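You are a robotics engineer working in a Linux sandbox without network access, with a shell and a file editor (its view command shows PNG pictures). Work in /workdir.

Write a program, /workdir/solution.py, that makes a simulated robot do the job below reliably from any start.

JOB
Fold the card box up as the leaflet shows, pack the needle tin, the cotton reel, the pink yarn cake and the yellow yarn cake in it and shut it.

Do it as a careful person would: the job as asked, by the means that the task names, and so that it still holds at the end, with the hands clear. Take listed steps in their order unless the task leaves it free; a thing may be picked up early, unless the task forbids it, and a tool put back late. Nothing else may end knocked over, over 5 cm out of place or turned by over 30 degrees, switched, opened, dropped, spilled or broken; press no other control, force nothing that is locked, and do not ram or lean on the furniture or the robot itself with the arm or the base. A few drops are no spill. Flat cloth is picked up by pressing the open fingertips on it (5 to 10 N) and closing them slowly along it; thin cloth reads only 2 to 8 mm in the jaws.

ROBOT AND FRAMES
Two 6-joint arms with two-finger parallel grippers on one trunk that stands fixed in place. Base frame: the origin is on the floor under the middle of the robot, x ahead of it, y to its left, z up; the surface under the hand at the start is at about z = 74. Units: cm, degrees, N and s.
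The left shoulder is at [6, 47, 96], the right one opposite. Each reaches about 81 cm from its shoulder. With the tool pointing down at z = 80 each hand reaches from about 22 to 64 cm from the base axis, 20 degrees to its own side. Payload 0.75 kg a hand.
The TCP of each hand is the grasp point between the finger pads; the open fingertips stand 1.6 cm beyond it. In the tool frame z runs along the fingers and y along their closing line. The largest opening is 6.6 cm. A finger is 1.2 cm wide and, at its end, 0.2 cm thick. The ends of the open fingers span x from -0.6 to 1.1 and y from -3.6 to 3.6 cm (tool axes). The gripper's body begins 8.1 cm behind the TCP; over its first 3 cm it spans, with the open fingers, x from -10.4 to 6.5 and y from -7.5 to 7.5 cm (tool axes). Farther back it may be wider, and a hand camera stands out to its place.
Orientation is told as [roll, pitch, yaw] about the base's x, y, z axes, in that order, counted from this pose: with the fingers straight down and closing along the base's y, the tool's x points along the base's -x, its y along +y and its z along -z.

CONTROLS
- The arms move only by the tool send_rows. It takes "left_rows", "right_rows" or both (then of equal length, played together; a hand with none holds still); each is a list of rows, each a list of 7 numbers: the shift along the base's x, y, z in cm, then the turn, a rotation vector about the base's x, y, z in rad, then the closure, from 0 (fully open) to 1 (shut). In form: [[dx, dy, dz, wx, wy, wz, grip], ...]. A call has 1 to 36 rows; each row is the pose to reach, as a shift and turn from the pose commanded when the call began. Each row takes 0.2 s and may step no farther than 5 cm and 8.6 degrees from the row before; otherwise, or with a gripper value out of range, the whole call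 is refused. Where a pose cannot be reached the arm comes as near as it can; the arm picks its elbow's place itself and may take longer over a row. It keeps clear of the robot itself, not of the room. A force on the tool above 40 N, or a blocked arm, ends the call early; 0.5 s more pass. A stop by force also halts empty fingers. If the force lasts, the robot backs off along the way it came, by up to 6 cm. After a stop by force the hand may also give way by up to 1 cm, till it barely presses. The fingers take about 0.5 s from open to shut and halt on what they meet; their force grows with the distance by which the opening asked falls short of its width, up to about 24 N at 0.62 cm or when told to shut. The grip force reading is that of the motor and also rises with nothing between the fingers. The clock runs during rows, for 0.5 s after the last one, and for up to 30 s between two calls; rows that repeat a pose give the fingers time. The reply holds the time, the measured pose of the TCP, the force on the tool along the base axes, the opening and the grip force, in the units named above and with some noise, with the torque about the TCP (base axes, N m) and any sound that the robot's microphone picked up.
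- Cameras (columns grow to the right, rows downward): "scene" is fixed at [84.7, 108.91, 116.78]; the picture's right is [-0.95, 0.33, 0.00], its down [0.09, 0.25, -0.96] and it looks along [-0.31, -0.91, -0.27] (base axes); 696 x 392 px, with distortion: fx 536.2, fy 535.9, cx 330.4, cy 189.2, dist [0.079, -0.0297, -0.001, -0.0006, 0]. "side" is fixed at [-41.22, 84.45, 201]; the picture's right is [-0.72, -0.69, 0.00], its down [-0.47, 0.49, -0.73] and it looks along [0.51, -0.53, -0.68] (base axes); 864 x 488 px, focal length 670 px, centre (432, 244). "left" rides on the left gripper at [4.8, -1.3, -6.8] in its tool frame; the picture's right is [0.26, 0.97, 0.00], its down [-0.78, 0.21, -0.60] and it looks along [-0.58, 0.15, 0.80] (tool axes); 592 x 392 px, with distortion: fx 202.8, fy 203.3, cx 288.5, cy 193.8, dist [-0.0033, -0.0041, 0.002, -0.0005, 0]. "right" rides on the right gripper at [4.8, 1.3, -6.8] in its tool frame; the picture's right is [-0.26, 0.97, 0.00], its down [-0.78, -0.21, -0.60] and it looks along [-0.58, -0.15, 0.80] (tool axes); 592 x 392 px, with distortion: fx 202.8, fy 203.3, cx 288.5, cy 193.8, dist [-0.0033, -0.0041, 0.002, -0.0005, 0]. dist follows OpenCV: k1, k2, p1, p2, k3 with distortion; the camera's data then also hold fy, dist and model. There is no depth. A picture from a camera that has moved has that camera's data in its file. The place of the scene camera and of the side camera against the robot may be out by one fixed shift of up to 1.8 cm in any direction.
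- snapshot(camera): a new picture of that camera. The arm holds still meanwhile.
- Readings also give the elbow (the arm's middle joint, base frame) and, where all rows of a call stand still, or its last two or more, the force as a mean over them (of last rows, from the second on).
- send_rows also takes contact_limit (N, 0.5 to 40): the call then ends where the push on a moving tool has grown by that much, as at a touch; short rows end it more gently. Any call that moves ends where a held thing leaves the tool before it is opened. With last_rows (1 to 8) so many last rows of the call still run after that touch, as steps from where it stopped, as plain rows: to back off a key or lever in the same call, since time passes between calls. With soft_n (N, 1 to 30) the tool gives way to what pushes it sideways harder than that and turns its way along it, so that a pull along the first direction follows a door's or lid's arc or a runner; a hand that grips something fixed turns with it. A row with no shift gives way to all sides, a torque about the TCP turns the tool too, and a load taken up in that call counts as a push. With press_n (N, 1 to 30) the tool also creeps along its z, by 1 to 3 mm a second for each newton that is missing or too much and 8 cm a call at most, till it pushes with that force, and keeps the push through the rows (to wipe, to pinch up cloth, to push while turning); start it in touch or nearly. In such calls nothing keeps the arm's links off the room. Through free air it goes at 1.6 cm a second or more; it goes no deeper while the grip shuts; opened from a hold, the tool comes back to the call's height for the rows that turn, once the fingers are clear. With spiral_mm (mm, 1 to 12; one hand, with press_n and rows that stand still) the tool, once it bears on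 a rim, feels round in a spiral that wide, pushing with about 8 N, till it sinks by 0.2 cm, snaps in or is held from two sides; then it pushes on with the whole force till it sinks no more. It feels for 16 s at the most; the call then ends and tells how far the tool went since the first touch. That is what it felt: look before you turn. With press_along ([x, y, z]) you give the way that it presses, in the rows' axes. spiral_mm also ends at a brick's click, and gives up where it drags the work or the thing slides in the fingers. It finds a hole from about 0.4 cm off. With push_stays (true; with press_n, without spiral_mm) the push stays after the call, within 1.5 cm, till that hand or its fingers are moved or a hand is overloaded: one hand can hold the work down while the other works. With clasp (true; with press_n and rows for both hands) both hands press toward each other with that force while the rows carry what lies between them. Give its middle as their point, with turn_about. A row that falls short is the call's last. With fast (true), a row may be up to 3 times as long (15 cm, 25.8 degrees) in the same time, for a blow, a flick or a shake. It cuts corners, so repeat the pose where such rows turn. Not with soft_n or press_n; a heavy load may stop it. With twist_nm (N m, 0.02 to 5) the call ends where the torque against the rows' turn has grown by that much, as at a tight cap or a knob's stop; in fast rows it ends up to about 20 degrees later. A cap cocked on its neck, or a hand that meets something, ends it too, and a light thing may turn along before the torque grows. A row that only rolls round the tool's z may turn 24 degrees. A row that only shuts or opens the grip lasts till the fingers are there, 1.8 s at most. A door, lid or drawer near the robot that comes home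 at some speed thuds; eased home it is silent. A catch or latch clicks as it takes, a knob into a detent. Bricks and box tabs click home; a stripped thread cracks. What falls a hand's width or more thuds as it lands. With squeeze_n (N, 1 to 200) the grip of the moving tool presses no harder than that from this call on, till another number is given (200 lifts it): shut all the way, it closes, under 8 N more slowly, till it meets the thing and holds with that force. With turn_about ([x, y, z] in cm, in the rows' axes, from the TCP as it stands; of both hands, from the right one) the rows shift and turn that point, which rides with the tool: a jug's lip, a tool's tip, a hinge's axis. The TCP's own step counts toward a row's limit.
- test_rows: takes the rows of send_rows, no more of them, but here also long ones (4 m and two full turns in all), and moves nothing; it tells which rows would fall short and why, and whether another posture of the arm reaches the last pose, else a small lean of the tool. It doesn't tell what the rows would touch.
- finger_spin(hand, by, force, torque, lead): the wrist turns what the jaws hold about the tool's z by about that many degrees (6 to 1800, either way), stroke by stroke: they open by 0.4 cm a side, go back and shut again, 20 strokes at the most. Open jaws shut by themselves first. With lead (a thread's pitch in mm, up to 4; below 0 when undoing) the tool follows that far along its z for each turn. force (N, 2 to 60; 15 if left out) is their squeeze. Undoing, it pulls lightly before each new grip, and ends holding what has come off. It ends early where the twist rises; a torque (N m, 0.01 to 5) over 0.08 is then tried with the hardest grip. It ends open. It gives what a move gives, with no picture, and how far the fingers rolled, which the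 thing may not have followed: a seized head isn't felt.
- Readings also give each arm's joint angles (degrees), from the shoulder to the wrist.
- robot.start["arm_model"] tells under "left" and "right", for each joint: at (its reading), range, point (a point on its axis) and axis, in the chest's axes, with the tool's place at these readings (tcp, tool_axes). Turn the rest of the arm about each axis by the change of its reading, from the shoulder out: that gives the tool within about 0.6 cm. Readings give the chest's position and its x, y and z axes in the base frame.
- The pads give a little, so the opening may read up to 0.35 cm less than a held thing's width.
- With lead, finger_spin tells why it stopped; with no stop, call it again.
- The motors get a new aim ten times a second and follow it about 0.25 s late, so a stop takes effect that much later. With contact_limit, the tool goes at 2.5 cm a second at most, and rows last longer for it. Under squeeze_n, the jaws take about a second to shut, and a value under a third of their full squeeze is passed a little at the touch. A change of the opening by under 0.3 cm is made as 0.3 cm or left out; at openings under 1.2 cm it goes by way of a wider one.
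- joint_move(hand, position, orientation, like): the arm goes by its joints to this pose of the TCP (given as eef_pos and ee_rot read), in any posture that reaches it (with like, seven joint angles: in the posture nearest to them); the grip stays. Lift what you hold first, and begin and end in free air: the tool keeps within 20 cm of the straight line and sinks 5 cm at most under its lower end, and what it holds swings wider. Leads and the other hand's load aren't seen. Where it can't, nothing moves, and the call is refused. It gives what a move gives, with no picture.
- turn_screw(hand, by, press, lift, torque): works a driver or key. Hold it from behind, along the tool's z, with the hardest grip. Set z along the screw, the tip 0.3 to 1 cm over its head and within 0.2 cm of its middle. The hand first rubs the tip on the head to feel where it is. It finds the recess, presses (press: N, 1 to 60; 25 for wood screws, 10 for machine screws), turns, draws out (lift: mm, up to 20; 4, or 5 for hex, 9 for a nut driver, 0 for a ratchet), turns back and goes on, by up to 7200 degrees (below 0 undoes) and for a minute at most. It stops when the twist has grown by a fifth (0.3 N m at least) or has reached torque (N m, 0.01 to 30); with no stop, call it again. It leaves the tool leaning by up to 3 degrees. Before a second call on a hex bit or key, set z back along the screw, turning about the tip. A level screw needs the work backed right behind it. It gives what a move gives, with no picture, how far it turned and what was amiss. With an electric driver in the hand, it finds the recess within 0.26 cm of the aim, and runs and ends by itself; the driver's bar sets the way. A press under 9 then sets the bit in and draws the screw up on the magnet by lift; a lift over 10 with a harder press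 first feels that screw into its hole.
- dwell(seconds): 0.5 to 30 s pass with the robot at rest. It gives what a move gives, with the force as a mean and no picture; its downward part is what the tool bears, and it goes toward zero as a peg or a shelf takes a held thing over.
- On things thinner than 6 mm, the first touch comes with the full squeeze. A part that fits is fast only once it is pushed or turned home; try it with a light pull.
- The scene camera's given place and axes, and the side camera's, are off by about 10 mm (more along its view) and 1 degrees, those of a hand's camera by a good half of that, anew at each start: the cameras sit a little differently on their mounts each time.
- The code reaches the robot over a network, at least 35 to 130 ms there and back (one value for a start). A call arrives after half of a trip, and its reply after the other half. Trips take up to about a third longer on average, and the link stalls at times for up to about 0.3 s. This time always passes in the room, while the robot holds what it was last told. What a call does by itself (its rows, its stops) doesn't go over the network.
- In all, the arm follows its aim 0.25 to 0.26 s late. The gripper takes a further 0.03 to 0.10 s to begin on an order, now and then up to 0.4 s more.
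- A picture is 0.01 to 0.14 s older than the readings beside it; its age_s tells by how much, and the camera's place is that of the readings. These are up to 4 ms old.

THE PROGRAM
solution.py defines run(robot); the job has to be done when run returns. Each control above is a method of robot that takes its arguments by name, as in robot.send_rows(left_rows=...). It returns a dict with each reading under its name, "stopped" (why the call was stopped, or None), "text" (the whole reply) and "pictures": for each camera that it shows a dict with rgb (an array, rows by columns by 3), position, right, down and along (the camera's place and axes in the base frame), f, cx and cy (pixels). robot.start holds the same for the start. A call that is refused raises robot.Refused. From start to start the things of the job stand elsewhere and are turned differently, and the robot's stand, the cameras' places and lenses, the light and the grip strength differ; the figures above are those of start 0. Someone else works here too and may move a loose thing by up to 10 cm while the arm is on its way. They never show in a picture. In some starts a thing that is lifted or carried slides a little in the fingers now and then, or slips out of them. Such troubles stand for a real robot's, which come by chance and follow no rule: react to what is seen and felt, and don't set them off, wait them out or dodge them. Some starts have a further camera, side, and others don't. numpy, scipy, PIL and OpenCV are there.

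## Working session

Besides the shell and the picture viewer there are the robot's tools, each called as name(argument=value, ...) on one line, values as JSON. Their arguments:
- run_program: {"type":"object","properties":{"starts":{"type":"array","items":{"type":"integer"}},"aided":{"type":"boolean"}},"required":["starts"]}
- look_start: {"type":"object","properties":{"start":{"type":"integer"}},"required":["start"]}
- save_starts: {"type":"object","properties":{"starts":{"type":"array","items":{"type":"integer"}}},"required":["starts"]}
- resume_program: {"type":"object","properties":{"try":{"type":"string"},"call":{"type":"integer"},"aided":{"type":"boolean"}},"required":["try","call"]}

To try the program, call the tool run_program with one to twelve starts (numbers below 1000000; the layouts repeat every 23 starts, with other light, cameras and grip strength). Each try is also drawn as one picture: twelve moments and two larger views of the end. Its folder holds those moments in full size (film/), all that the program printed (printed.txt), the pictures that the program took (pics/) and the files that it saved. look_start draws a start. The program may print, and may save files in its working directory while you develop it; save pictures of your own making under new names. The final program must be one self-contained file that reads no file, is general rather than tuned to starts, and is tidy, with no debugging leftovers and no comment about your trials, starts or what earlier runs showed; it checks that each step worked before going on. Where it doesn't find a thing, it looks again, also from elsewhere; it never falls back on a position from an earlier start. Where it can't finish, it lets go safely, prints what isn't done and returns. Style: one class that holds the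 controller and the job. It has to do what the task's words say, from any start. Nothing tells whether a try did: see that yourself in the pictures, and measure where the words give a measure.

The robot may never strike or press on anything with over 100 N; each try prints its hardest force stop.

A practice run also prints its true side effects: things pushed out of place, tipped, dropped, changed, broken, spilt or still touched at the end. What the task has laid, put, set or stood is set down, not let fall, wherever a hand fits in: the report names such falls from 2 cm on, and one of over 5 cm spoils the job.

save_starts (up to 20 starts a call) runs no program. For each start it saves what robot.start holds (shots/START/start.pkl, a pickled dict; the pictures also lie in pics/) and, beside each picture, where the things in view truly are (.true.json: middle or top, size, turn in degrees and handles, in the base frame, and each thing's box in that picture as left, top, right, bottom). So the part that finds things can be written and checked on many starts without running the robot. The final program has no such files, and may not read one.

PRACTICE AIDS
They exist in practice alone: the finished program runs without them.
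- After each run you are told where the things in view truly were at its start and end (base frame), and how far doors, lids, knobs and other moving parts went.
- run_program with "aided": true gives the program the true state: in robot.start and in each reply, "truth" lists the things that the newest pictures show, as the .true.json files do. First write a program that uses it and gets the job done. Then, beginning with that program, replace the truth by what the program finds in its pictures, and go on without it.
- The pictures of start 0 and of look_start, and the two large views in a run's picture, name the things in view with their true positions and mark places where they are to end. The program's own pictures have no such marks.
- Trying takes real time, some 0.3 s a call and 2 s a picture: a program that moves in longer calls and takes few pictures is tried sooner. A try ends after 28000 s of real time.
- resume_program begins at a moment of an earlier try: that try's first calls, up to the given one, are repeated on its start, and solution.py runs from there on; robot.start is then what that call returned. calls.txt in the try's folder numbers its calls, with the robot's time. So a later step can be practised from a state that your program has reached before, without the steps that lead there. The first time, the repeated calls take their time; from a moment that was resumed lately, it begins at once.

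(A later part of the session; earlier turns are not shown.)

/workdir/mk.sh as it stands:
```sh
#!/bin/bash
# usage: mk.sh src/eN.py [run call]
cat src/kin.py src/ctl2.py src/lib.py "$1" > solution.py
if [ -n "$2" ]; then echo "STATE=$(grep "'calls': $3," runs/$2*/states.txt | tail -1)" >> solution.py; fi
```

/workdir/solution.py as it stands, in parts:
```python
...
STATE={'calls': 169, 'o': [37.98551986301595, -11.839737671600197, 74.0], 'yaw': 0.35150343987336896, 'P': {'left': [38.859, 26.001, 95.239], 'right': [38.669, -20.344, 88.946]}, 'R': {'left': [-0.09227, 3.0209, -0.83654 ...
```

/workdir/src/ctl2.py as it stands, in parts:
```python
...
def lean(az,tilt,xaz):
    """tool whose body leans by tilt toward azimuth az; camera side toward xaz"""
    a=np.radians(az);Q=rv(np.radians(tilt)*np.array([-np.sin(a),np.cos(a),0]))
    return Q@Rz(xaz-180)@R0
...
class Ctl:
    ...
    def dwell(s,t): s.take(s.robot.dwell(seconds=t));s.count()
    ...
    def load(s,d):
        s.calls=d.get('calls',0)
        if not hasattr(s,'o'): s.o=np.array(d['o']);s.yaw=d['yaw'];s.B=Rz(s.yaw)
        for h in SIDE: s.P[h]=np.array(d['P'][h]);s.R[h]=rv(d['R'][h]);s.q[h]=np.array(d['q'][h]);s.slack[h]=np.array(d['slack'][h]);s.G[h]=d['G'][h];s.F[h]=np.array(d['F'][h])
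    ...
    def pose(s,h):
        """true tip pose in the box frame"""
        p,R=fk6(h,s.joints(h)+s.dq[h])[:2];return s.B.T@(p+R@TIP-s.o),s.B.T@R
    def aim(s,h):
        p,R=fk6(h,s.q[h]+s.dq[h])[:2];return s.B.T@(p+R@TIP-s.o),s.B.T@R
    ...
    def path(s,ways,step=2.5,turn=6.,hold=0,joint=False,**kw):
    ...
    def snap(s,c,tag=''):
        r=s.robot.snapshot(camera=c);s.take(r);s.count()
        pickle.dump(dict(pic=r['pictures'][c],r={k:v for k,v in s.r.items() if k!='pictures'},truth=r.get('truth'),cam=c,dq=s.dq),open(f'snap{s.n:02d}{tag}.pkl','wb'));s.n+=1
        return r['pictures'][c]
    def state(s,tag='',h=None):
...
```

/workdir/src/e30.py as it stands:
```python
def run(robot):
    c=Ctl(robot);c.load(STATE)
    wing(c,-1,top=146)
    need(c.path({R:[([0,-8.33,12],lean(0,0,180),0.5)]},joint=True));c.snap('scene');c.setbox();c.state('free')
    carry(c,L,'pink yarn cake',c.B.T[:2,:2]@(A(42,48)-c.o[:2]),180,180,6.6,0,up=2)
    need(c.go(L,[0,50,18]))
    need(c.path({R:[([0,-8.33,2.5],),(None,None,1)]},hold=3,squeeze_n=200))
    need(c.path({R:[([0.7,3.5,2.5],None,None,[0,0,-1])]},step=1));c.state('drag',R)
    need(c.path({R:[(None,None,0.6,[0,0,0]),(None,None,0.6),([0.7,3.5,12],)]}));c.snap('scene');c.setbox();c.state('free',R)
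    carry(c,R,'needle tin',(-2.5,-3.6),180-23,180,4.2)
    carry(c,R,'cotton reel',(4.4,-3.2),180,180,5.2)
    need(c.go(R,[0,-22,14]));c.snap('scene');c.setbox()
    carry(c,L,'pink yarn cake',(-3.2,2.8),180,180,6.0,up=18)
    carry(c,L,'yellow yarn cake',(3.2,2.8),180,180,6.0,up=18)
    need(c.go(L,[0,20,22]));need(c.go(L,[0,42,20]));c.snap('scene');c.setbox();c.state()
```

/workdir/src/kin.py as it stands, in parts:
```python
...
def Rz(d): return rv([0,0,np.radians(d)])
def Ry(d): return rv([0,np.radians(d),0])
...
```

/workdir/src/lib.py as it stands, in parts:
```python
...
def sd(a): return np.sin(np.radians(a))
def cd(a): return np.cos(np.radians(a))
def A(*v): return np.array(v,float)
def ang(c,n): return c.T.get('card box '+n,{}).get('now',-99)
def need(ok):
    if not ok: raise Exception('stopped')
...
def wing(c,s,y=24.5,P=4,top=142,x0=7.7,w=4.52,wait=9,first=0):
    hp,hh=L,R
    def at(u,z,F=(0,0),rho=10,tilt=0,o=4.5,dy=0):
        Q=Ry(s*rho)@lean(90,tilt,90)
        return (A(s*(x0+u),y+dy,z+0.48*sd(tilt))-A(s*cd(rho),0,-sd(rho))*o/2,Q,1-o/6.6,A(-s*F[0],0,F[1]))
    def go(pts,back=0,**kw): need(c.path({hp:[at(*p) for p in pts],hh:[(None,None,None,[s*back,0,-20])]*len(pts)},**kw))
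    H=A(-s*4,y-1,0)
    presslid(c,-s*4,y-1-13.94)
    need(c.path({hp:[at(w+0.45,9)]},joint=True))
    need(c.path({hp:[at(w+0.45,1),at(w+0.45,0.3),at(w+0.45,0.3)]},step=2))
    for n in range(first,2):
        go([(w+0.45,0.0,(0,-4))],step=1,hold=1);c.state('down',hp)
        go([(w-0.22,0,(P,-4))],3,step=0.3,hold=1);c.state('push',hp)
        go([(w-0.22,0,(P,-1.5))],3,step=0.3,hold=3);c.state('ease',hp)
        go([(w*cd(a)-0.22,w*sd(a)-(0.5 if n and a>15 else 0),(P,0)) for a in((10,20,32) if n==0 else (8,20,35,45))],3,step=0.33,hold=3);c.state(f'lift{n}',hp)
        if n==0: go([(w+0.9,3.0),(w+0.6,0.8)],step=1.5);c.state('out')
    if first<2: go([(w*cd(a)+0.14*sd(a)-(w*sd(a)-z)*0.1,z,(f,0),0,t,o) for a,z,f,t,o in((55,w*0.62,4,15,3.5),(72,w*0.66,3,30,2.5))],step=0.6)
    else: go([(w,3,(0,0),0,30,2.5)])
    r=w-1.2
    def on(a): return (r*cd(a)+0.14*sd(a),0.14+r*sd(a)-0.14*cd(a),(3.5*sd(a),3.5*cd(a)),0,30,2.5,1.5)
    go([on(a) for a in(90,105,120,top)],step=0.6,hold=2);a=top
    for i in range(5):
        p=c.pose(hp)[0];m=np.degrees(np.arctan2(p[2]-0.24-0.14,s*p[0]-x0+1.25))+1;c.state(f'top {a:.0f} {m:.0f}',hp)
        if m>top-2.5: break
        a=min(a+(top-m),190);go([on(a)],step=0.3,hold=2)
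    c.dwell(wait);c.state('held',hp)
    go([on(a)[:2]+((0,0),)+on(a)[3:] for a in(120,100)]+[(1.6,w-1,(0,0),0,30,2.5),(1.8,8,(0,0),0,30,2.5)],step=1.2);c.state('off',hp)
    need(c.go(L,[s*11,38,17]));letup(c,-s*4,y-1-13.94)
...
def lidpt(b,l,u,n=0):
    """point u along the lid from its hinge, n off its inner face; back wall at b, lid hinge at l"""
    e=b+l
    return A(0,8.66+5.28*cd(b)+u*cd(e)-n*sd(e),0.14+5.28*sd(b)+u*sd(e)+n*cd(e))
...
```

```bash
cd /workdir; cat > src/e31.py <<'E'
def run(robot):
    c=Ctl(robot);c.load(STATE);c.o=A(38.07,-11.64,74);c.yaw=0.7;c.B=Rz(0.7)
    s=-1;x0=7.7;w=4.52;y=24.5
    def at(u,z,F=(0,0),rho=10,tilt=0,o=4.5,dy=0):
        Q=Ry(s*rho)@lean(90,tilt,90)
        return (A(s*(x0+u),y+dy,z+0.48*sd(tilt))-A(s*cd(rho),0,-sd(rho))*o/2,Q,1-o/6.6,A(-s*F[0],0,F[1]))
    def go(pts,back=0,**kw): need(c.path({L:[at(*p) for p in pts],R:[(None,None,None,[s*back,0,-20])]*len(pts)},**kw))
    def show(t):
        p,Q=c.pose(L);o=c.r['left_opening'];a=p+Q[:,1]*o/2*np.sign(Q[0,1])*s
        print(t,'u%.2f y%.2f z%.2f rho%.1f'%(s*a[0]-x0,a[1]-y,a[2],np.degrees(np.arcsin(Q[0,2]))),'W',ang(c,'left lid wing'),c.r['left_force'],end=' | ')
    for rho,P in((10,2),(10,4),(20,3)):
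        go([(w+0.45,0.0,(0,-4),rho)],step=1,hold=2);show('down')
        go([(w-0.1,0,(P,-2),rho)],3,step=0.3,hold=3);show('push')
        go([(w-0.1,0,(P,-1),rho)],3,step=0.3,hold=3);show('1')
        go([(w-0.1,0,(P,0),rho)],3,step=0.3,hold=3);show('0')
        for z in(0.15,0.3,0.5,0.7):
            go([(w-0.1,z,(P,0),rho)],3,step=0.3,hold=2);show(f'z{z}')
        go([(w+0.6,0.7,(0,0),rho)],step=0.5,hold=2);print()
E
./mk.sh src/e31.py 068 174
```

```text
(no output)
```

resume_program(try="068_start5", call=174, aided=true)

```text
start 5: the program crashed; ended at 529 s after 19 calls; force stops 0; side effects: pack lid is still touched; picture: runs/069_start5/film.png
truly, at the start (base frame, cm): card box middle [39.2, -5.4, 74.1], turned 1.0 degrees; needle tin middle [43.2, -33.1, 74.9], turned -23.0 degrees; card box inside top [39.2, -5.3, 74.3], turned 1.0 degrees; cotton reel middle [59.0, -24.3, 75.1], turned -43.0 degrees; pink yarn cake middle [40.4, 35.3, 75.2], turned -104.0 degrees; yellow yarn cake middle [54.2, 32.4, 75.2], turned 89.0 degrees; card box front wall middle [39.4, -16.8, 74.1], turned to -0.0 degrees (shut 90.0, open 0.0); card box wall top middle [39.4, -19.8, 74.1], turned to -0.0 degrees (shut 90.0, open 0.0); card box inner wall middle [39.5, -22.7, 74.1], turned to -0.0 degrees (shut 90.0, open 0.0); card box left front ear middle [28.6, -16.9, 74.1], turned to -0.0 degrees (shut 90.0, open 0.0); card box right front ear middle [50.2, -16.5, 74.1], turned to -0.0 degrees (shut 90.0, open 0.0); card box left side middle [28.4, -5.6, 74.1], turned to -0.0 degrees (shut 90.0, open 0.0); card box right side middle [50.0, -5.3, 74.1], turned to -0.0 degrees (shut 90.0, open 0.0); card box left lid wing middle [29.1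, 16.9, 74.1], turned to 0.0 degrees (shut 90.0, open 0.0); card box lid middle [38.9, 16.7, 74.1], turned to 0.0 degrees (shut 90.0, open 0.0); card box left back ear middle [28.2, 5.6, 74.1], turned to 0.0 degrees (shut 90.0, open 0.0)
truly, at the end (base frame, cm): card box middle [38.0, -10.9, 77.7], turned 1.0 degrees; needle tin middle [43.2, -33.1, 74.9], turned -23.0 degrees; card box inside top [38.0, -10.6, 77.8], turned 1.0 degrees; cotton reel middle [59.0, -24.3, 75.1], turned -43.0 degrees; pink yarn cake middle [40.4, 35.3, 75.2], turned -104.0 degrees; yellow yarn cake middle [54.2, 32.4, 75.2], turned 89.0 degrees; card box left lid wing middle [28.0, 10.7, 74.2], turned to 0.8 degrees (shut 90.0, open 0.0); card box right lid wing middle [45.5, 10.9, 76.2], turned to 90.9 degrees (shut 90.0, open 0.0); card box lid middle [37.8, 10.5, 74.1], turned to 0.0 degrees (shut 90.0, open 0.0); card box lid flap middle [37.7, 19.2, 76.3], turned to 74.3 degrees (shut 90.0, open 0.0); card box back wall middle [37.9, -0.3, 74.1], turned to 24.3 degrees (shut 90.0, open 0.0); card box right back ear middle [43.2, -2.1, 76.7], turned to 89.0 degrees (shut 90.0, open 0.0); card box left back ear middle [32.7, -2.2, 76.7], turned to 88.9 degrees (shut 90.0, open 0.0); card box right side middle [46.2, -9.7, 80.2], turned to 89.0 degrees (shut 90.0, open 0.0); card box left side middle [29.9, -9.8, 80.2], turned to 90.3 degrees (shut 90.0, open 0.0); card box inner wall middle [38.1, -17.0, 83.5], turned to 96.1 degrees (shut 90.0, open 0.0)
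truly, parts that move: card box front wall turns from 90 (shut) to 0 (open) degrees: -0 at the start, -0 to 89.5 on the way, 89.5 at the end; card box wall top turns from 90 (shut) to 0 (open) degrees: -0 at the start, -0 to 83.1 on the way, 83.1 at the end; card box inner wall turns from 90 (shut) to 0 (open) degrees: -0 at the start, -0 to 96.1 on the way, 96.1 at the end; card box left front ear turns from 90 (shut) to 0 (open) degrees: -0 at the start, -0 to -0 on the way, -0 at the end; card box right front ear turns from 90 (shut) to 0 (open) degrees: -0 at the start, -0 to 89.6 on the way, 89.6 at the end; card box left side turns from 90 (shut) to 0 (open) degrees: -0 at the start, -0 to 90.3 on the way, 90.3 at the end; card box right side turns from 90 (shut) to 0 (open) degrees: -0 at the start, -0 to 89 on the way, 89 at the end; card box left lid wing turns from 90 (shut) to 0 (open) degrees: 0 at the start, 0 to 4.8 on the way, 0.8 at the end
down u5.23 y0.12 z0.10 rho9.9 W 0.2 [-2.7, 6.1, 17.6] | push u5.17 y0.09 z0.12 rho9.8 W 0.2 [-14.0, 8.2, 18.4] | 1 u5.17 y0.09 z0.12 rho9.8 W 0.2 [-13.0, 8.0, 19.1] | 0 u5.16 y0.08 z0.12 rho9.8 W 0.2 [-14.1, 11.0, 16.4] | z0.15 u4.42 y0.10 z0.15 rho10.3 W 0.1 [-5.9, -0.4, -1.7] | z0.3 u4.43 y0.10 z0.16 rho10.3 W 0.3 [-4.1, -0.9, -3.9] | z0.5 u4.44 y0.11 z0.18 rho10.2 W 0.5 [-4.6, -1.6, -7.1] | z0.7 u4.42 y0.11 z0.37 rho10.2 W 2.8 [-4.7, -2.4, -8.2] | 
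down u5.13 y-0.06 z0.11 rho10.1 W 1.2 [-6.1, 6.0, 16.2] | push u4.95 y-0.10 z0.13 rho10.5 W 1.2 [-16.2, 8.8, 16.6] | 1 u4.47 y-0.08 z0.13 rho10.9 W 1.2 [-10.1, 4.3, 5.1] | 0 u4.43 y-0.08 z0.13 rho10.9 W 1.1 [-14.4, 7.4, 12.6] | z0.15 u4.42 y-0.08 z0.13 rho10.9 W 1.2 [-8.2, -2.2, -4.7] | z0.3 u4.42 y-0.08 z0.15 rho10.8 W 1.4 [-7.4, -3.5, -5.3] | z0.5 u4.41 y-0.07 z0.22 rho10.8 W 2.6 [-6.1, -6.6, -6.1] | z0.7 u4.42 y-0.06 z0.40 rho10.7 W 4.8 [-4.7, -10.5, -8.7] | 
  !! ["left hand out of reach, approached as far as the arm can: row 2 (row 2: the arm would meet the robot's body; short by 1.4 cm and 6.0 degrees)"]
Traceback (most recent call last):
  File "solution.py", line 384, in run
    go([(w+0.45,0.0,(0,-4),rho)],step=1,hold=2);show('down')
    ~~^^^^^^^^^^^^^^^^^^^^^^^^^^^^^^^^^^^^^^^^^
  File "solution.py", line 379, in go
    def go(pts,back=0,**kw): need(c.path({L:[at(*p) for p in pts],R:[(None,None,None,[s*back,0,-20])]*len(pts)},**kw))
                             ~~~~^^^^^^^^^^^^^^^^^^^^^^^^^^^^^^^^^^^^^^^^^^^^^^^^^^^^^^^^^^^^^^^^^^^^^^^^^^^^^^^^^^^^^
  File "solution.py", line 211, in need
    if not ok: raise Exception('stopped')
               ^^^^^^^^^^^^^^^^^^^^^^^^^^
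Exception: stopped
```

```bash
cd /workdir; python3 - <<'E'
s=open('src/lib.py').read()
s=s.replace("""        go([(w-0.22,0,(P,-1.5))],3,step=0.3,hold=3);c.state('ease',hp)
""","""        go([(w-0.22,0.15,(P,0))],3,step=0.3,hold=3);c.state('ease',hp)
""")
s+='''
def straddle(l,z1=4.6,o=6.5,y1=8.75):
    t1=A(0,y1,z1);u=min(np.arange(3,8,0.02),key=lambda u:abs(np.linalg.norm(lidpt(90,l,u,-0.14)-t1)-o));t2=lidpt(90,l,u,-0.14)
    return ((t1+t2)/2,lean(90,np.degrees(np.arctan2(t2[2]-z1,y1-t2[1])),180),1-o/6.6)
def tip2(p,t,o): return (p+o/2*A(0,cd(t),-sd(t)),lean(90,t,180),1-o/6.6)
def shut(c):
    Qr=lean(270,55,270)
    need(c.path({R:[([0,-12,6],Qr,0.4)],L:[tip2(A(0,36,9),50,0)]},joint=True))
    need(c.path({R:[([0,-8.95,3.5],)],L:[tip2(A(0,33,4),50,0)]},step=1.5));c.state('stop',R)
    need(c.path({L:[tip2(lidpt(b,0,13.5,-0.3),50,0) for b in(15,25,35,50,65,80,90)]},step=1.2));c.state('up',L)
    need(c.path({L:[tip2(lidpt(90,l,u,-0.2),t,o) for l,u,t,o in((15,12,48,0),(30,10,44,2),(45,8,38,4.5),(58,6.5,32,6))]+[straddle(64),straddle(69)]},step=0.8,hold=2));c.snap('scene');c.state('69',L)
    need(c.path({R:[([0,-12,4.5],),([0,-12,7.6],),([0,-9.5,7.6],)]},step=1.2));c.state('near',R)
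    need(c.path({R:[([0,-7.05,7.6],)]},step=0.5,hold=2));c.snap('scene');c.state('push',R)
    need(c.path({R:[([0,-7.2,6.5],)],L:[straddle(78,4.4)]},step=0.25,hold=2));c.snap('scene');c.state('78',L)
    need(c.path({R:[([0,-10,7],),([0,-14,10],)]},step=1));c.state('R off',L)
    need(c.path({L:[straddle(84,4.3),straddle(90,4.3),straddle(93,4.2)]},step=0.25,hold=5));c.state('90',L)
    p=c.aim(L)[0];need(c.path({L:[(p+[0,0.7,0.3],),(p+[0,2,3],),(p+[0,6,14],)]},step=0.5));c.snap('scene');c.state('off',L)
    c.dwell(30);c.snap('scene');c.state('30s')
'''
open('src/lib.py','w').write(s)
E
sed -i 's/^    wing(c,-1,top=146)/    need(c.go(L,[-13,30,17]));need(c.go(L,[-11,38,17]));letup(c,4,9.56);c.snap("scene");c.setbox();wing(c,-1,top=146)/' src/e30.py; echo "    shut(c)" >> src/e30.py
./mk.sh src/e30.py 068 174
```

```text
(no output)
```

resume_program(try="068_start5", call=174, aided=true)

```text
start 5: the program ran to its end; ended at 744 s after 82 calls; force stops 0; side effects: pack lid is still touched; picture: runs/070_start5/film.png
truly, at the start (base frame, cm): card box middle [39.2, -5.4, 74.1], turned 1.0 degrees; needle tin middle [43.2, -33.1, 74.9], turned -23.0 degrees; card box inside top [39.2, -5.3, 74.3], turned 1.0 degrees; cotton reel middle [59.0, -24.3, 75.1], turned -43.0 degrees; pink yarn cake middle [40.4, 35.3, 75.2], turned -104.0 degrees; yellow yarn cake middle [54.2, 32.4, 75.2], turned 89.0 degrees; card box front wall middle [39.4, -16.8, 74.1], turned to -0.0 degrees (shut 90.0, open 0.0); card box wall top middle [39.4, -19.8, 74.1], turned to -0.0 degrees (shut 90.0, open 0.0); card box inner wall middle [39.5, -22.7, 74.1], turned to -0.0 degrees (shut 90.0, open 0.0); card box left front ear middle [28.6, -16.9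, 74.1], turned to -0.0 degrees (shut 90.0, open 0.0); card box right front ear middle [50.2, -16.5, 74.1], turned to -0.0 degrees (shut 90.0, open 0.0); card box left side middle [28.4, -5.6, 74.1], turned to -0.0 degrees (shut 90.0, open 0.0); card box right side middle [50.0, -5.3, 74.1], turned to -0.0 degrees (shut 90.0, open 0.0); card box left lid wing middle [29.1, 16.9, 74.1], turned to 0.0 degrees (shut 90.0, open 0.0); card box lid middle [38.9, 16.7, 74.1], turned to 0.0 degrees (shut 90.0, open 0.0); card box left back ear middle [28.2, 5.6, 74.1], turned to 0.0 degrees (shut 90.0, open 0.0)
truly, at the end (base frame, cm): card box middle [38.4, 0.8, 74.1], turned 0.0 degrees; needle tin middle [35.8, -3.2, 75.2], turned 1.0 degrees; pink yarn cake middle [35.0, 3.7, 75.5], turned -101.0 degrees; yellow yarn cake middle [41.5, 3.9, 75.5], turned 90.0 degrees; card box lid flap middle [38.4, 5.6, 94.7], turned to 62.1 degrees (shut 90.0, open 0.0); card box lid middle [38.4, 10.0, 86.5], turned to 48.7 degrees (shut 90.0, open 0.0); card box wall top middle [38.5, -7.6, 79.5], turned to 82.8 degrees (shut 90.0, open 0.0); card box front wall middle [38.5, -7.9, 76.8], turned to 89.5 degrees (shut 90.0, open 0.0); card box right lid wing middle [46.0, 8.0, 86.2], turned to 90.8 degrees (shut 90.0, open 0.0); card box inner wall middle [38.5, -7.2, 76.9], turned to 96.3 degrees (shut 90.0, open 0.0); card box left lid wing middle [28.6, 9.8, 86.8], turned to 2.1 degrees (shut 90.0, open 0.0); card box back wall middle [38.4, 10.9, 76.4], turned to 57.3 degrees (shut 90.0, open 0.0); card box right back ear middle [43.6, 9.2, 76.9], turned to 88.5 degrees (shut 90.0, open 0.0); card box left back ear middle [33.2, 9.1, 76.8], turned to 89.8 degrees (shut 90.0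, open 0.0); card box right side middle [46.6, 0.8, 76.8], turned to 88.8 degrees (shut 90.0, open 0.0); card box left side middle [30.3, 0.7, 76.8], turned to 90.3 degrees (shut 90.0, open 0.0)
truly, parts that move: card box front wall turns from 90 (shut) to 0 (open) degrees: -0 at the start, -0 to 90 on the way, 89.5 at the end; card box wall top turns from 90 (shut) to 0 (open) degrees: -0 at the start, -0 to 83.6 on the way, 82.8 at the end; card box inner wall turns from 90 (shut) to 0 (open) degrees: -0 at the start, -0 to 96.9 on the way, 96.3 at the end; card box left front ear turns from 90 (shut) to 0 (open) degrees: -0 at the start, -0 to -0 on the way, -0 at the end; card box right front ear turns from 90 (shut) to 0 (open) degrees: -0 at the start, -0 to 89.9 on the way, 89.9 at the end; card box left side turns from 90 (shut) to 0 (open) degrees: -0 at the start, -0 to 90.3 on the way, 90.3 at the end; card box right side turns from 90 (shut) to 0 (open) degrees: -0 at the start, -0 to 89 on the way, 88.8 at the end; card box left lid wing turns from 90 (shut) to 0 (open) degrees: 0 at the start, 0 to 2.2 on the way, 2.1 at the end
[177] let up e[-0.1 -0.1  0. ] o0.0 F=90 T=83 I=96 SL=90 SR=89 eBL=89 eBR=89 B=24 L=-1 WR=91 Fl=74 x=38.1 y=-11.5 yaw=1.0
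[180] pressed e[ 0.1 -0.1  0.3] o0.0 L=0 y=-10.7 tilt=24
   lid z 74.1 74.1
   frame [ 38.17 -11.44  74.  ] 0.7
[183] down e[-0.2  0.2  0.1] o4.68 
[184] push e[-0.9  0.1  0.1] o4.56 
[185] ease e[-0.1  0.3  0. ] o4.58 yaw=0.0
[186] lift0 e[1.8 1.  0. ] o4.41 
[187] out  
[188] down e[-0.2  0.2  0.1] o4.42 
[189] push e[-0.8  0.1  0.1] o4.61 
[190] ease e[-0.1  0.1  0. ] o4.56 
[191] lift1 e[1.9 1.  0.1] o4.41 WL=2
[193] top 146 156 e[ 0.7  0.8 -0.5] o2.51 
[194] held e[ 0.7  0.8 -0.4] o2.51 
[195] off e[-0.2  0.2 -0.2] o2.51 
[197] let up e[-0.  -0.2 -0.1] o0.0 L=-1 y=-11.5 tilt=0
[199] free  
[202] grip pink yarn cake e[-0.3  0.4 -0.4] o4.66 
8.0
[204] down e[-0.1  0.4 -0.2] o4.66 
[42.1, 48.7, 75.2]
[208] drag e[-0.2 -0.2 -0.2] o0.83 T=84 I=97 B=25 L=-2 x=38.6 y=0.0 yaw=1.0
[210] free e[-0.1 -0.2 -0.2] o2.63 T=83 I=96 eFR=90
[213] grip needle tin e[-0.1 -0.3 -0.3] o2.95 
6.0
[215] down e[-0.2 -0.1  0.1] o2.95 
[35.9, -4.1, 75.2]
[219] grip cotton reel e[-0.1 -0.4 -0.4] o3.63 y=-0.2
8.8
[221] down e[-0.4  0.1 -0.2] o3.63 
[43.0, -3.3, 75.4]
[227] grip pink yarn cake e[-0.2  0.3 -0.5] o4.66 yaw=0.0
6.5
[229] down e[-0.3  0.1  0. ] o4.66 
[35.2, 2.6, 75.5]
[233] grip yellow yarn cake e[-0.2  0.5 -0.5] o4.72 
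6.4
[235] down e[-0.3  0.2 -0.3] o4.72 
[41.6, 2.9, 75.5]
[239]   y=-0.1 yaw=1.0
[242] stop e[-0.1 -0.1 -0.2] o4.03 
[243] up e[-0.   0.2 -0.3] o0.0 B=84 L=7
[245] 69 e[ 0.2 -0.4  1.4] o6.44 eBL=91 eBR=91 B=91 L=59 x=38.7 yaw=0.0
[246] near e[-0.1 -0.2 -0.1] o4.03 B=90 x=38.8 y=-0.2
[248] push e[-0.  -0.1 -0.2] o4.03 
[250] 78 e[ 0.4 -0.5  1.7] o6.52 L=64 Fl=73 x=38.9 y=-0.3
[251] R off e[ 0.4 -0.6  1.5] o6.45 L=66 Fl=62 x=39.0
[252] 90 e[ 0.5 -0.7  1.6] o6.47 L=78
[254] off e[-0.2  0.2 -0.2] o6.51 eBL=90 eBR=88 B=58 L=49 x=38.4 y=0.8
[256] 30s  B=57
```

```bash
cd /workdir; cat > src/e31.py <<'E'
def run(robot):
    c=Ctl(robot);c.load(STATE);c.o=A(38.17,-11.44,74);c.yaw=0.7;c.B=Rz(0.7)
    s=-1;x0=7.7;w=4.52;y=24.5
    def at(u,z,F=(0,0),rho=10,tilt=0,o=4.5,dy=0):
        Q=Ry(s*rho)@lean(90,tilt,90)
        return (A(s*(x0+u),y+dy,z+0.48*sd(tilt))-A(s*cd(rho),0,-sd(rho))*o/2,Q,1-o/6.6,A(-s*F[0],0,F[1]))
    def go(pts,back=0,**kw): need(c.path({L:[at(*p) for p in pts],R:[(None,None,None,[s*back,0,-20])]*len(pts)},**kw))
    def show(t):
        p,Q=c.pose(L);o=c.r['left_opening'];a=p+Q[:,1]*o/2*np.sign(Q[0,1])*s;W=ang(c,'left lid wing')
        print(t,'u%.2f y%.2f z%.2f rho%.1f'%(s*a[0]-x0,a[1]-y,a[2],np.degrees(np.arcsin(Q[0,2]))),'W',W,'edge %.2f %.2f'%(w*cd(W)+0.14*sd(W),0.14+w*sd(W)-0.14*cd(W)),o,c.T['card box lid']['pivot'])
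    show('0')
    for a in(4,7,10,13,16,19,22,26,30):
        go([(w*cd(a)-0.22,w*sd(a),(4,0))],3,step=0.3,hold=0);show(a)
    c.snap(L);c.snap('scene')
E
./mk.sh src/e31.py 070 185
```

```text
(no output)
```

resume_program(try="070_start5", call=185, aided=true)

```text
start 5: the program ran to its end; ended at 532 s after 11 calls; force stops 0; side effects: pack lid is still touched; picture: runs/071_start5/film.png
truly, at the start (base frame, cm): card box middle [39.2, -5.4, 74.1], turned 1.0 degrees; needle tin middle [43.2, -33.1, 74.9], turned -23.0 degrees; card box inside top [39.2, -5.3, 74.3], turned 1.0 degrees; cotton reel middle [59.0, -24.3, 75.1], turned -43.0 degrees; pink yarn cake middle [40.4, 35.3, 75.2], turned -104.0 degrees; yellow yarn cake middle [54.2, 32.4, 75.2], turned 89.0 degrees; card box front wall middle [39.4, -16.8, 74.1], turned to -0.0 degrees (shut 90.0, open 0.0); card box wall top middle [39.4, -19.8, 74.1], turned to -0.0 degrees (shut 90.0, open 0.0); card box inner wall middle [39.5, -22.7, 74.1], turned to -0.0 degrees (shut 90.0, open 0.0); card box left front ear middle [28.6, -16.9, 74.1], turned to -0.0 degrees (shut 90.0, open 0.0); card box right front ear middle [50.2, -16.5, 74.1], turned to -0.0 degrees (shut 90.0, open 0.0); card box left side middle [28.4, -5.6, 74.1], turned to -0.0 degrees (shut 90.0, open 0.0); card box right side middle [50.0, -5.3, 74.1], turned to -0.0 degrees (shut 90.0, open 0.0); card box left lid wing middle [29.1, 16.9, 74.1], turned to 0.0 degrees (shut 90.0, open 0.0); card box lid middle [38.9, 16.7, 74.1], turned to 0.0 degrees (shut 90.0, open 0.0); card box left back ear middle [28.2, 5.6, 74.1], turned to 0.0 degrees (shut 90.0, open 0.0)
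truly, at the end (base frame, cm): card box middle [38.1, -10.7, 77.7], turned 0.0 degrees; needle tin middle [43.2, -33.1, 74.9], turned -23.0 degrees; card box inside top [38.1, -10.5, 77.8], turned 0.0 degrees; pink yarn cake middle [40.4, 35.3, 75.2], turned -104.0 degrees; yellow yarn cake middle [54.2, 32.4, 75.2], turned 89.0 degrees; card box right lid wing middle [45.6, 11.1, 76.2], turned to 90.9 degrees (shut 90.0, open 0.0); card box lid middle [37.9, 10.7, 74.1], turned to 0.0 degrees (shut 90.0, open 0.0); card box left lid wing middle [28.1, 11.0, 74.1], turned to 0.0 degrees (shut 90.0, open 0.0); card box lid flap middle [37.8, 19.4, 76.3], turned to 74.3 degrees (shut 90.0, open 0.0); card box back wall middle [38.0, -0.1, 74.1], turned to 24.1 degrees (shut 90.0, open 0.0); card box right back ear middle [43.3, -1.9, 76.7], turned to 89.0 degrees (shut 90.0, open 0.0); card box left back ear middle [32.8, -2.0, 76.7], turned to 88.9 degrees (shut 90.0, open 0.0); card box right side middle [46.2, -9.5, 80.1], turned to 89.0 degrees (shut 90.0, open 0.0); card box left side middle [29.9, -9.6, 80.1], turned to 90.3 degrees (shut 90.0, open 0.0); card box inner wall middle [38.1, -16.8, 83.5], turned to 96.1 degrees (shut 90.0, open 0.0); card box wall top middle [38.1, -16.1, 86.0], turned to 83.1 degrees (shut 90.0, open 0.0)
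truly, parts that move: card box front wall turns from 90 (shut) to 0 (open) degrees: -0 at the start, -0 to 89.5 on the way, 89.5 at the end; card box wall top turns from 90 (shut) to 0 (open) degrees: -0 at the start, -0 to 83.1 on the way, 83.1 at the end; card box inner wall turns from 90 (shut) to 0 (open) degrees: -0 at the start, -0 to 96.1 on the way, 96.1 at the end; card box left front ear turns from 90 (shut) to 0 (open) degrees: -0 at the start, -0 to -0 on the way, -0 at the end; card box right front ear turns from 90 (shut) to 0 (open) degrees: -0 at the start, -0 to -0 on the way, -0 at the end; card box left side turns from 90 (shut) to 0 (open) degrees: -0 at the start, -0 to 90.3 on the way, 90.3 at the end; card box right side turns from 90 (shut) to 0 (open) degrees: -0 at the start, -0 to 89 on the way, 89 at the end; card box left lid wing turns from 90 (shut) to 0 (open) degrees: 0 at the start, 0 to 12.7 on the way, 0 at the end
0 u4.41 y0.23 z0.13 rho10.4 W 0.1 edge 4.52 0.01 4.58 [38.0, 2.5, 74.1]
4 u4.41 y0.24 z0.13 rho10.4 W 0.2 edge 4.52 0.02 4.56 [38.0, 2.5, 74.1]
7 u4.41 y0.24 z0.16 rho10.4 W 0.6 edge 4.52 0.05 4.56 [38.0, 2.5, 74.1]
10 u4.42 y0.29 z0.34 rho10.4 W 2.6 edge 4.52 0.21 4.56 [38.0, 2.5, 74.1]
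13 u4.38 y0.31 z0.51 rho10.4 W 5.4 edge 4.51 0.43 4.56 [38.0, 2.5, 74.1]
16 u4.38 y0.28 z0.73 rho10.4 W 7.7 edge 4.50 0.61 4.55 [38.0, 2.5, 74.1]
19 u4.34 y0.28 z0.95 rho10.4 W 10.6 edge 4.47 0.83 4.54 [38.0, 2.5, 74.1]
22 u4.33 y0.29 z1.13 rho10.4 W 12.7 edge 4.44 1.00 4.54 [38.0, 2.5, 74.1]
26 u2.07 y0.89 z1.89 rho11.3 W 0.0 edge 4.52 0.00 4.41 [38.0, 2.5, 74.1]
30 u2.01 y0.86 z2.18 rho11.3 W 0.0 edge 4.52 0.00 4.41 [38.0, 2.5, 74.1]
```

```bash
cd /workdir; python3 - <<'E'
s=open('src/e31.py').read()
s=s.replace("w*sd(a),(4,0))],3,","w*sd(a),(6.5,0))],5,").replace("(4,7,10,13,16,19,22,26,30)","(2,7,13,19,22,26,30,35,40)").replace("o,c.T['card box lid']['pivot'])","o,c.T['card box lid']['pivot'],c.r['left_force'])")
open('src/e31.py','w').write(s)
E
./mk.sh src/e31.py 070 185
```

```text
(no output)
```

resume_program(try="070_start5", call=185, aided=true)

```text
start 5: the program ran to its end; ended at 533 s after 11 calls; force stops 0; side effects: pack lid is still touched; picture: runs/072_start5/film.png
truly, at the start (base frame, cm): card box middle [39.2, -5.4, 74.1], turned 1.0 degrees; needle tin middle [43.2, -33.1, 74.9], turned -23.0 degrees; card box inside top [39.2, -5.3, 74.3], turned 1.0 degrees; cotton reel middle [59.0, -24.3, 75.1], turned -43.0 degrees; pink yarn cake middle [40.4, 35.3, 75.2], turned -104.0 degrees; yellow yarn cake middle [54.2, 32.4, 75.2], turned 89.0 degrees; card box front wall middle [39.4, -16.8, 74.1], turned to -0.0 degrees (shut 90.0, open 0.0); card box wall top middle [39.4, -19.8, 74.1], turned to -0.0 degrees (shut 90.0, open 0.0); card box inner wall middle [39.5, -22.7, 74.1], turned to -0.0 degrees (shut 90.0, open 0.0); card box left front ear middle [28.6, -16.9, 74.1], turned to -0.0 degrees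 (shut 90.0, open 0.0); card box right front ear middle [50.2, -16.5, 74.1], turned to -0.0 degrees (shut 90.0, open 0.0); card box left side middle [28.4, -5.6, 74.1], turned to -0.0 degrees (shut 90.0, open 0.0); card box right side middle [50.0, -5.3, 74.1], turned to -0.0 degrees (shut 90.0, open 0.0); card box left lid wing middle [29.1, 16.9, 74.1], turned to 0.0 degrees (shut 90.0, open 0.0); card box lid middle [38.9, 16.7, 74.1], turned to 0.0 degrees (shut 90.0, open 0.0); card box left back ear middle [28.2, 5.6, 74.1], turned to 0.0 degrees (shut 90.0, open 0.0)
truly, at the end (base frame, cm): card box middle [38.0, -10.6, 77.7], turned 0.0 degrees; needle tin middle [43.2, -33.1, 74.9], turned -23.0 degrees; card box inside top [38.0, -10.4, 77.8], turned 0.0 degrees; pink yarn cake middle [40.4, 35.3, 75.2], turned -104.0 degrees; yellow yarn cake middle [54.2, 32.4, 75.2], turned 89.0 degrees; card box right lid wing middle [45.6, 11.1, 76.2], turned to 90.9 degrees (shut 90.0, open 0.0); card box lid middle [37.9, 10.7, 74.1], turned to 0.0 degrees (shut 90.0, open 0.0); card box left lid wing middle [28.2, 11.0, 74.4], turned to 6.6 degrees (shut 90.0, open 0.0); card box lid flap middle [37.9, 19.4, 76.3], turned to 74.3 degrees (shut 90.0, open 0.0); card box back wall middle [38.0, -0.1, 74.1], turned to 24.1 degrees (shut 90.0, open 0.0); card box right back ear middle [43.2, -1.9, 76.7], turned to 89.0 degrees (shut 90.0, open 0.0); card box left back ear middle [32.8, -1.9, 76.7], turned to 88.9 degrees (shut 90.0, open 0.0); card box right side middle [46.2, -9.5, 80.1], turned to 89.0 degrees (shut 90.0, open 0.0); card box left side middle [29.9, -9.6, 80.1], turned to 90.3 degrees (shut 90.0, open 0.0); card box inner wall middle [38.0, -16.8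, 83.5], turned to 96.1 degrees (shut 90.0, open 0.0); card box wall top middle [38.0, -16.1, 86.0], turned to 83.1 degrees (shut 90.0, open 0.0)
truly, parts that move: card box front wall turns from 90 (shut) to 0 (open) degrees: -0 at the start, -0 to -0 on the way, -0 at the end; card box wall top turns from 90 (shut) to 0 (open) degrees: -0 at the start, -0 to 83.1 on the way, 83.1 at the end; card box inner wall turns from 90 (shut) to 0 (open) degrees: -0 at the start, -0 to 96.1 on the way, 96.1 at the end; card box left front ear turns from 90 (shut) to 0 (open) degrees: -0 at the start, -0 to -0 on the way, -0 at the end; card box right front ear turns from 90 (shut) to 0 (open) degrees: -0 at the start, -0 to -0 on the way, -0 at the end; card box left side turns from 90 (shut) to 0 (open) degrees: -0 at the start, -0 to 90.3 on the way, 90.3 at the end; card box right side turns from 90 (shut) to 0 (open) degrees: -0 at the start, -0 to 89 on the way, 89 at the end; card box left lid wing turns from 90 (shut) to 0 (open) degrees: 0 at the start, 0 to 21.6 on the way, 6.6 at the end
0 u4.41 y0.23 z0.13 rho10.4 W 0.1 edge 4.52 0.01 4.58 [38.0, 2.5, 74.1] [-10.3, 2.6, -2.2]
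2 u4.41 y0.23 z0.13 rho10.5 W 0.2 edge 4.52 0.02 4.63 [38.0, 2.5, 74.1] [-15.1, 1.2, -2.4]
7 u4.39 y0.25 z0.16 rho10.4 W 0.6 edge 4.52 0.05 4.62 [38.0, 2.5, 74.1] [-14.5, -1.9, -6.1]
13 u4.35 y0.32 z0.41 rho10.4 W 4.0 edge 4.52 0.32 4.63 [38.0, 2.5, 74.1] [-13.8, -3.8, -8.0]
19 u4.32 y0.32 z0.84 rho10.5 W 9.3 edge 4.48 0.73 4.63 [38.0, 2.5, 74.1] [-14.5, -2.6, -8.4]
22 u4.28 y0.33 z1.06 rho10.5 W 12.2 edge 4.45 0.96 4.62 [38.0, 2.5, 74.1] [-15.8, -2.6, -9.2]
26 u4.18 y0.34 z1.44 rho10.5 W 17.4 edge 4.36 1.36 4.63 [38.0, 2.5, 74.1] [-15.3, -3.0, -7.7]
30 u4.07 y0.31 z1.76 rho10.4 W 21.6 edge 4.25 1.67 4.63 [38.0, 2.6, 74.1] [-17.0, 0.0, -6.5]
35 u0.40 y1.60 z2.72 rho12.2 W 6.6 edge 4.51 0.52 4.41 [38.0, 2.6, 74.1] [0.5, 0.4, -4.7]
40 u0.30 y1.46 z2.96 rho12.2 W 6.6 edge 4.51 0.52 4.41 [38.0, 2.6, 74.1] [0.6, -0.2, -5.8]
```

```bash
cd /workdir; python3 - <<'E'
s=open('src/e31.py').read()
s=s.replace("    show('0')\n","""    rho=2
    go([(w+0.5,0.8,(0,0),rho)],hold=1);go([(w+0.45,0,(0,-3),rho)],hold=1);show('down')
    go([(w-0.22,0,(4,-3),rho),(w-0.22,0.15,(5,0),rho)],4,step=0.3,hold=3);show('0')
""").replace("w*sd(a),(6.5,0))],5,","w*sd(a),(5,0),rho)],4,").replace("(2,7,13,19,22,26,30,35,40)","(7,13,19,22,26,30,35,40,45)")
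open('src/e31.py','w').write(s)
E
./mk.sh src/e31.py 070 183
```

```text
(no output)
```

resume_program(try="070_start5", call=183, aided=true)

```text
start 5: the program ran to its end; ended at 534 s after 14 calls; force stops 0; side effects: pack lid is still touched; picture: runs/073_start5/film.png
truly, at the start (base frame, cm): card box middle [39.2, -5.4, 74.1], turned 1.0 degrees; needle tin middle [43.2, -33.1, 74.9], turned -23.0 degrees; card box inside top [39.2, -5.3, 74.3], turned 1.0 degrees; cotton reel middle [59.0, -24.3, 75.1], turned -43.0 degrees; pink yarn cake middle [40.4, 35.3, 75.2], turned -104.0 degrees; yellow yarn cake middle [54.2, 32.4, 75.2], turned 89.0 degrees; card box front wall middle [39.4, -16.8, 74.1], turned to -0.0 degrees (shut 90.0, open 0.0); card box wall top middle [39.4, -19.8, 74.1], turned to -0.0 degrees (shut 90.0, open 0.0); card box inner wall middle [39.5, -22.7, 74.1], turned to -0.0 degrees (shut 90.0, open 0.0); card box left front ear middle [28.6, -16.9, 74.1], turned to -0.0 degrees (shut 90.0, open 0.0); card box right front ear middle [50.2, -16.5, 74.1], turned to -0.0 degrees (shut 90.0, open 0.0); card box left side middle [28.4, -5.6, 74.1], turned to -0.0 degrees (shut 90.0, open 0.0); card box right side middle [50.0, -5.3, 74.1], turned to -0.0 degrees (shut 90.0, open 0.0); card box left lid wing middle [29.1, 16.9, 74.1], turned to 0.0 degrees (shut 90.0, open 0.0); card box lid middle [38.9, 16.7, 74.1], turned to 0.0 degrees (shut 90.0, open 0.0); card box left back ear middle [28.2, 5.6, 74.1], turned to 0.0 degrees (shut 90.0, open 0.0)
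truly, at the end (base frame, cm): card box middle [38.1, -10.7, 77.7], turned 1.0 degrees; needle tin middle [43.2, -33.1, 74.9], turned -23.0 degrees; card box inside top [38.1, -10.5, 77.8], turned 1.0 degrees; pink yarn cake middle [40.4, 35.3, 75.2], turned -104.0 degrees; yellow yarn cake middle [54.2, 32.4, 75.2], turned 89.0 degrees; card box right lid wing middle [45.5, 11.1, 76.2], turned to 90.9 degrees (shut 90.0, open 0.0); card box lid middle [37.9, 10.7, 74.1], turned to 0.0 degrees (shut 90.0, open 0.0); card box left lid wing middle [28.1, 10.9, 74.1], turned to 0.0 degrees (shut 90.0, open 0.0); card box lid flap middle [37.8, 19.4, 76.3], turned to 74.3 degrees (shut 90.0, open 0.0); card box back wall middle [38.0, -0.1, 74.1], turned to 24.1 degrees (shut 90.0, open 0.0); card box right back ear middle [43.3, -1.9, 76.7], turned to 89.0 degrees (shut 90.0, open 0.0); card box left back ear middle [32.8, -2.0, 76.7], turned to 88.9 degrees (shut 90.0, open 0.0); card box right side middle [46.3, -9.5, 80.1], turned to 89.0 degrees (shut 90.0, open 0.0); card box left side middle [29.9, -9.7, 80.1], turned to 90.3 degrees (shut 90.0, open 0.0); card box inner wall middle [38.2, -16.8, 83.5], turned to 96.1 degrees (shut 90.0, open 0.0); card box wall top middle [38.1, -16.1, 86.0], turned to 83.1 degrees (shut 90.0, open 0.0)
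truly, parts that move: card box front wall turns from 90 (shut) to 0 (open) degrees: -0 at the start, -0 to 89.5 on the way, 89.5 at the end; card box wall top turns from 90 (shut) to 0 (open) degrees: -0 at the start, -0 to 83.1 on the way, 83.1 at the end; card box inner wall turns from 90 (shut) to 0 (open) degrees: -0 at the start, -0 to 96.1 on the way, 96.1 at the end; card box left front ear turns from 90 (shut) to 0 (open) degrees: -0 at the start, -0 to -0 on the way, -0 at the end; card box right front ear turns from 90 (shut) to 0 (open) degrees: -0 at the start, -0 to -0 on the way, -0 at the end; card box left side turns from 90 (shut) to 0 (open) degrees: -0 at the start, -0 to 90.3 on the way, 90.3 at the end; card box right side turns from 90 (shut) to 0 (open) degrees: -0 at the start, -0 to 89 on the way, 89 at the end; card box left lid wing turns from 90 (shut) to 0 (open) degrees: 0 at the start, 0 to 8.8 on the way, 0 at the end
down u5.17 y0.25 z0.21 rho1.8 W 0.1 edge 4.52 0.01 4.61 [38.0, 2.5, 74.1] [-5.2, 6.8, 16.2]
0 u4.46 y0.20 z0.16 rho2.4 W -0.0 edge 4.52 0.00 4.75 [38.0, 2.5, 74.1] [-11.7, -3.1, -0.4]
7 u4.45 y0.20 z0.16 rho2.4 W 0.1 edge 4.52 0.01 4.72 [38.0, 2.5, 74.1] [-9.9, -4.6, -6.5]
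13 u4.43 y0.24 z0.55 rho2.5 W 4.8 edge 4.52 0.38 4.69 [38.0, 2.5, 74.1] [-10.5, -4.3, -7.6]
19 u4.42 y0.28 z0.90 rho2.5 W 8.8 edge 4.49 0.69 4.68 [38.0, 2.5, 74.1] [-11.2, -3.1, -8.1]
22 u1.66 y1.26 z1.50 rho3.7 W 0.0 edge 4.52 0.00 4.52 [38.0, 2.5, 74.1] [-0.2, 0.0, -5.5]
26 u1.63 y1.24 z1.84 rho3.8 W 0.0 edge 4.52 0.00 4.52 [38.0, 2.5, 74.1] [-0.7, -0.2, -5.5]
30 u1.49 y1.11 z2.15 rho3.8 W 0.0 edge 4.52 0.00 4.52 [38.0, 2.5, 74.1] [-1.0, 0.9, -6.4]
35 u1.33 y1.17 z2.48 rho3.8 W 0.0 edge 4.52 0.00 4.52 [38.0, 2.5, 74.1] [-1.2, -1.3, -5.9]
40 u1.04 y1.11 z2.77 rho3.8 W 0.0 edge 4.52 0.00 4.52 [38.0, 2.5, 74.1] [-1.5, -0.4, -5.3]
45 u0.76 y1.22 z3.06 rho3.9 W 0.0 edge 4.52 0.00 4.52 [38.0, 2.5, 74.1] [0.5, -1.9, -6.7]
```

```bash
cd /workdir; python3 - <<'E'
s=open('src/lib.py').read()
a=s.index("    for n in range(first,2):");b=s.index("    if first<2: go(")
s=s[:a]+"""    for n in range(6):
        P=4.5 if n%2 else 6.5
        go([(w+0.45,0.0,(0,-2))],step=1,hold=1)
        go([(w-0.22,0,(3,-2)),(w-0.22,0.15,(P,0))],5,step=0.3,hold=3)
        go([(w*cd(a)-0.22,w*sd(a)-(0.5 if n and a>15 else 0),(P,0)) for a in((10,20,32) if n==0 else (8,20,35,45))],5,step=0.33,hold=2);c.state(f'lift{n}',hp)
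        if n and s*(c.pose(hp)[0]-c.aim(hp)[0])[0]>-1.1: break
        go([(w+0.9,3.0),(w+0.6,0.8)],step=1.5);c.state('out')
    else: raise Exception('no lift')
"""+s[b:]
open('src/lib.py','w').write(s)
E
./mk.sh src/e30.py 068 174
```

```text
(no output)
```

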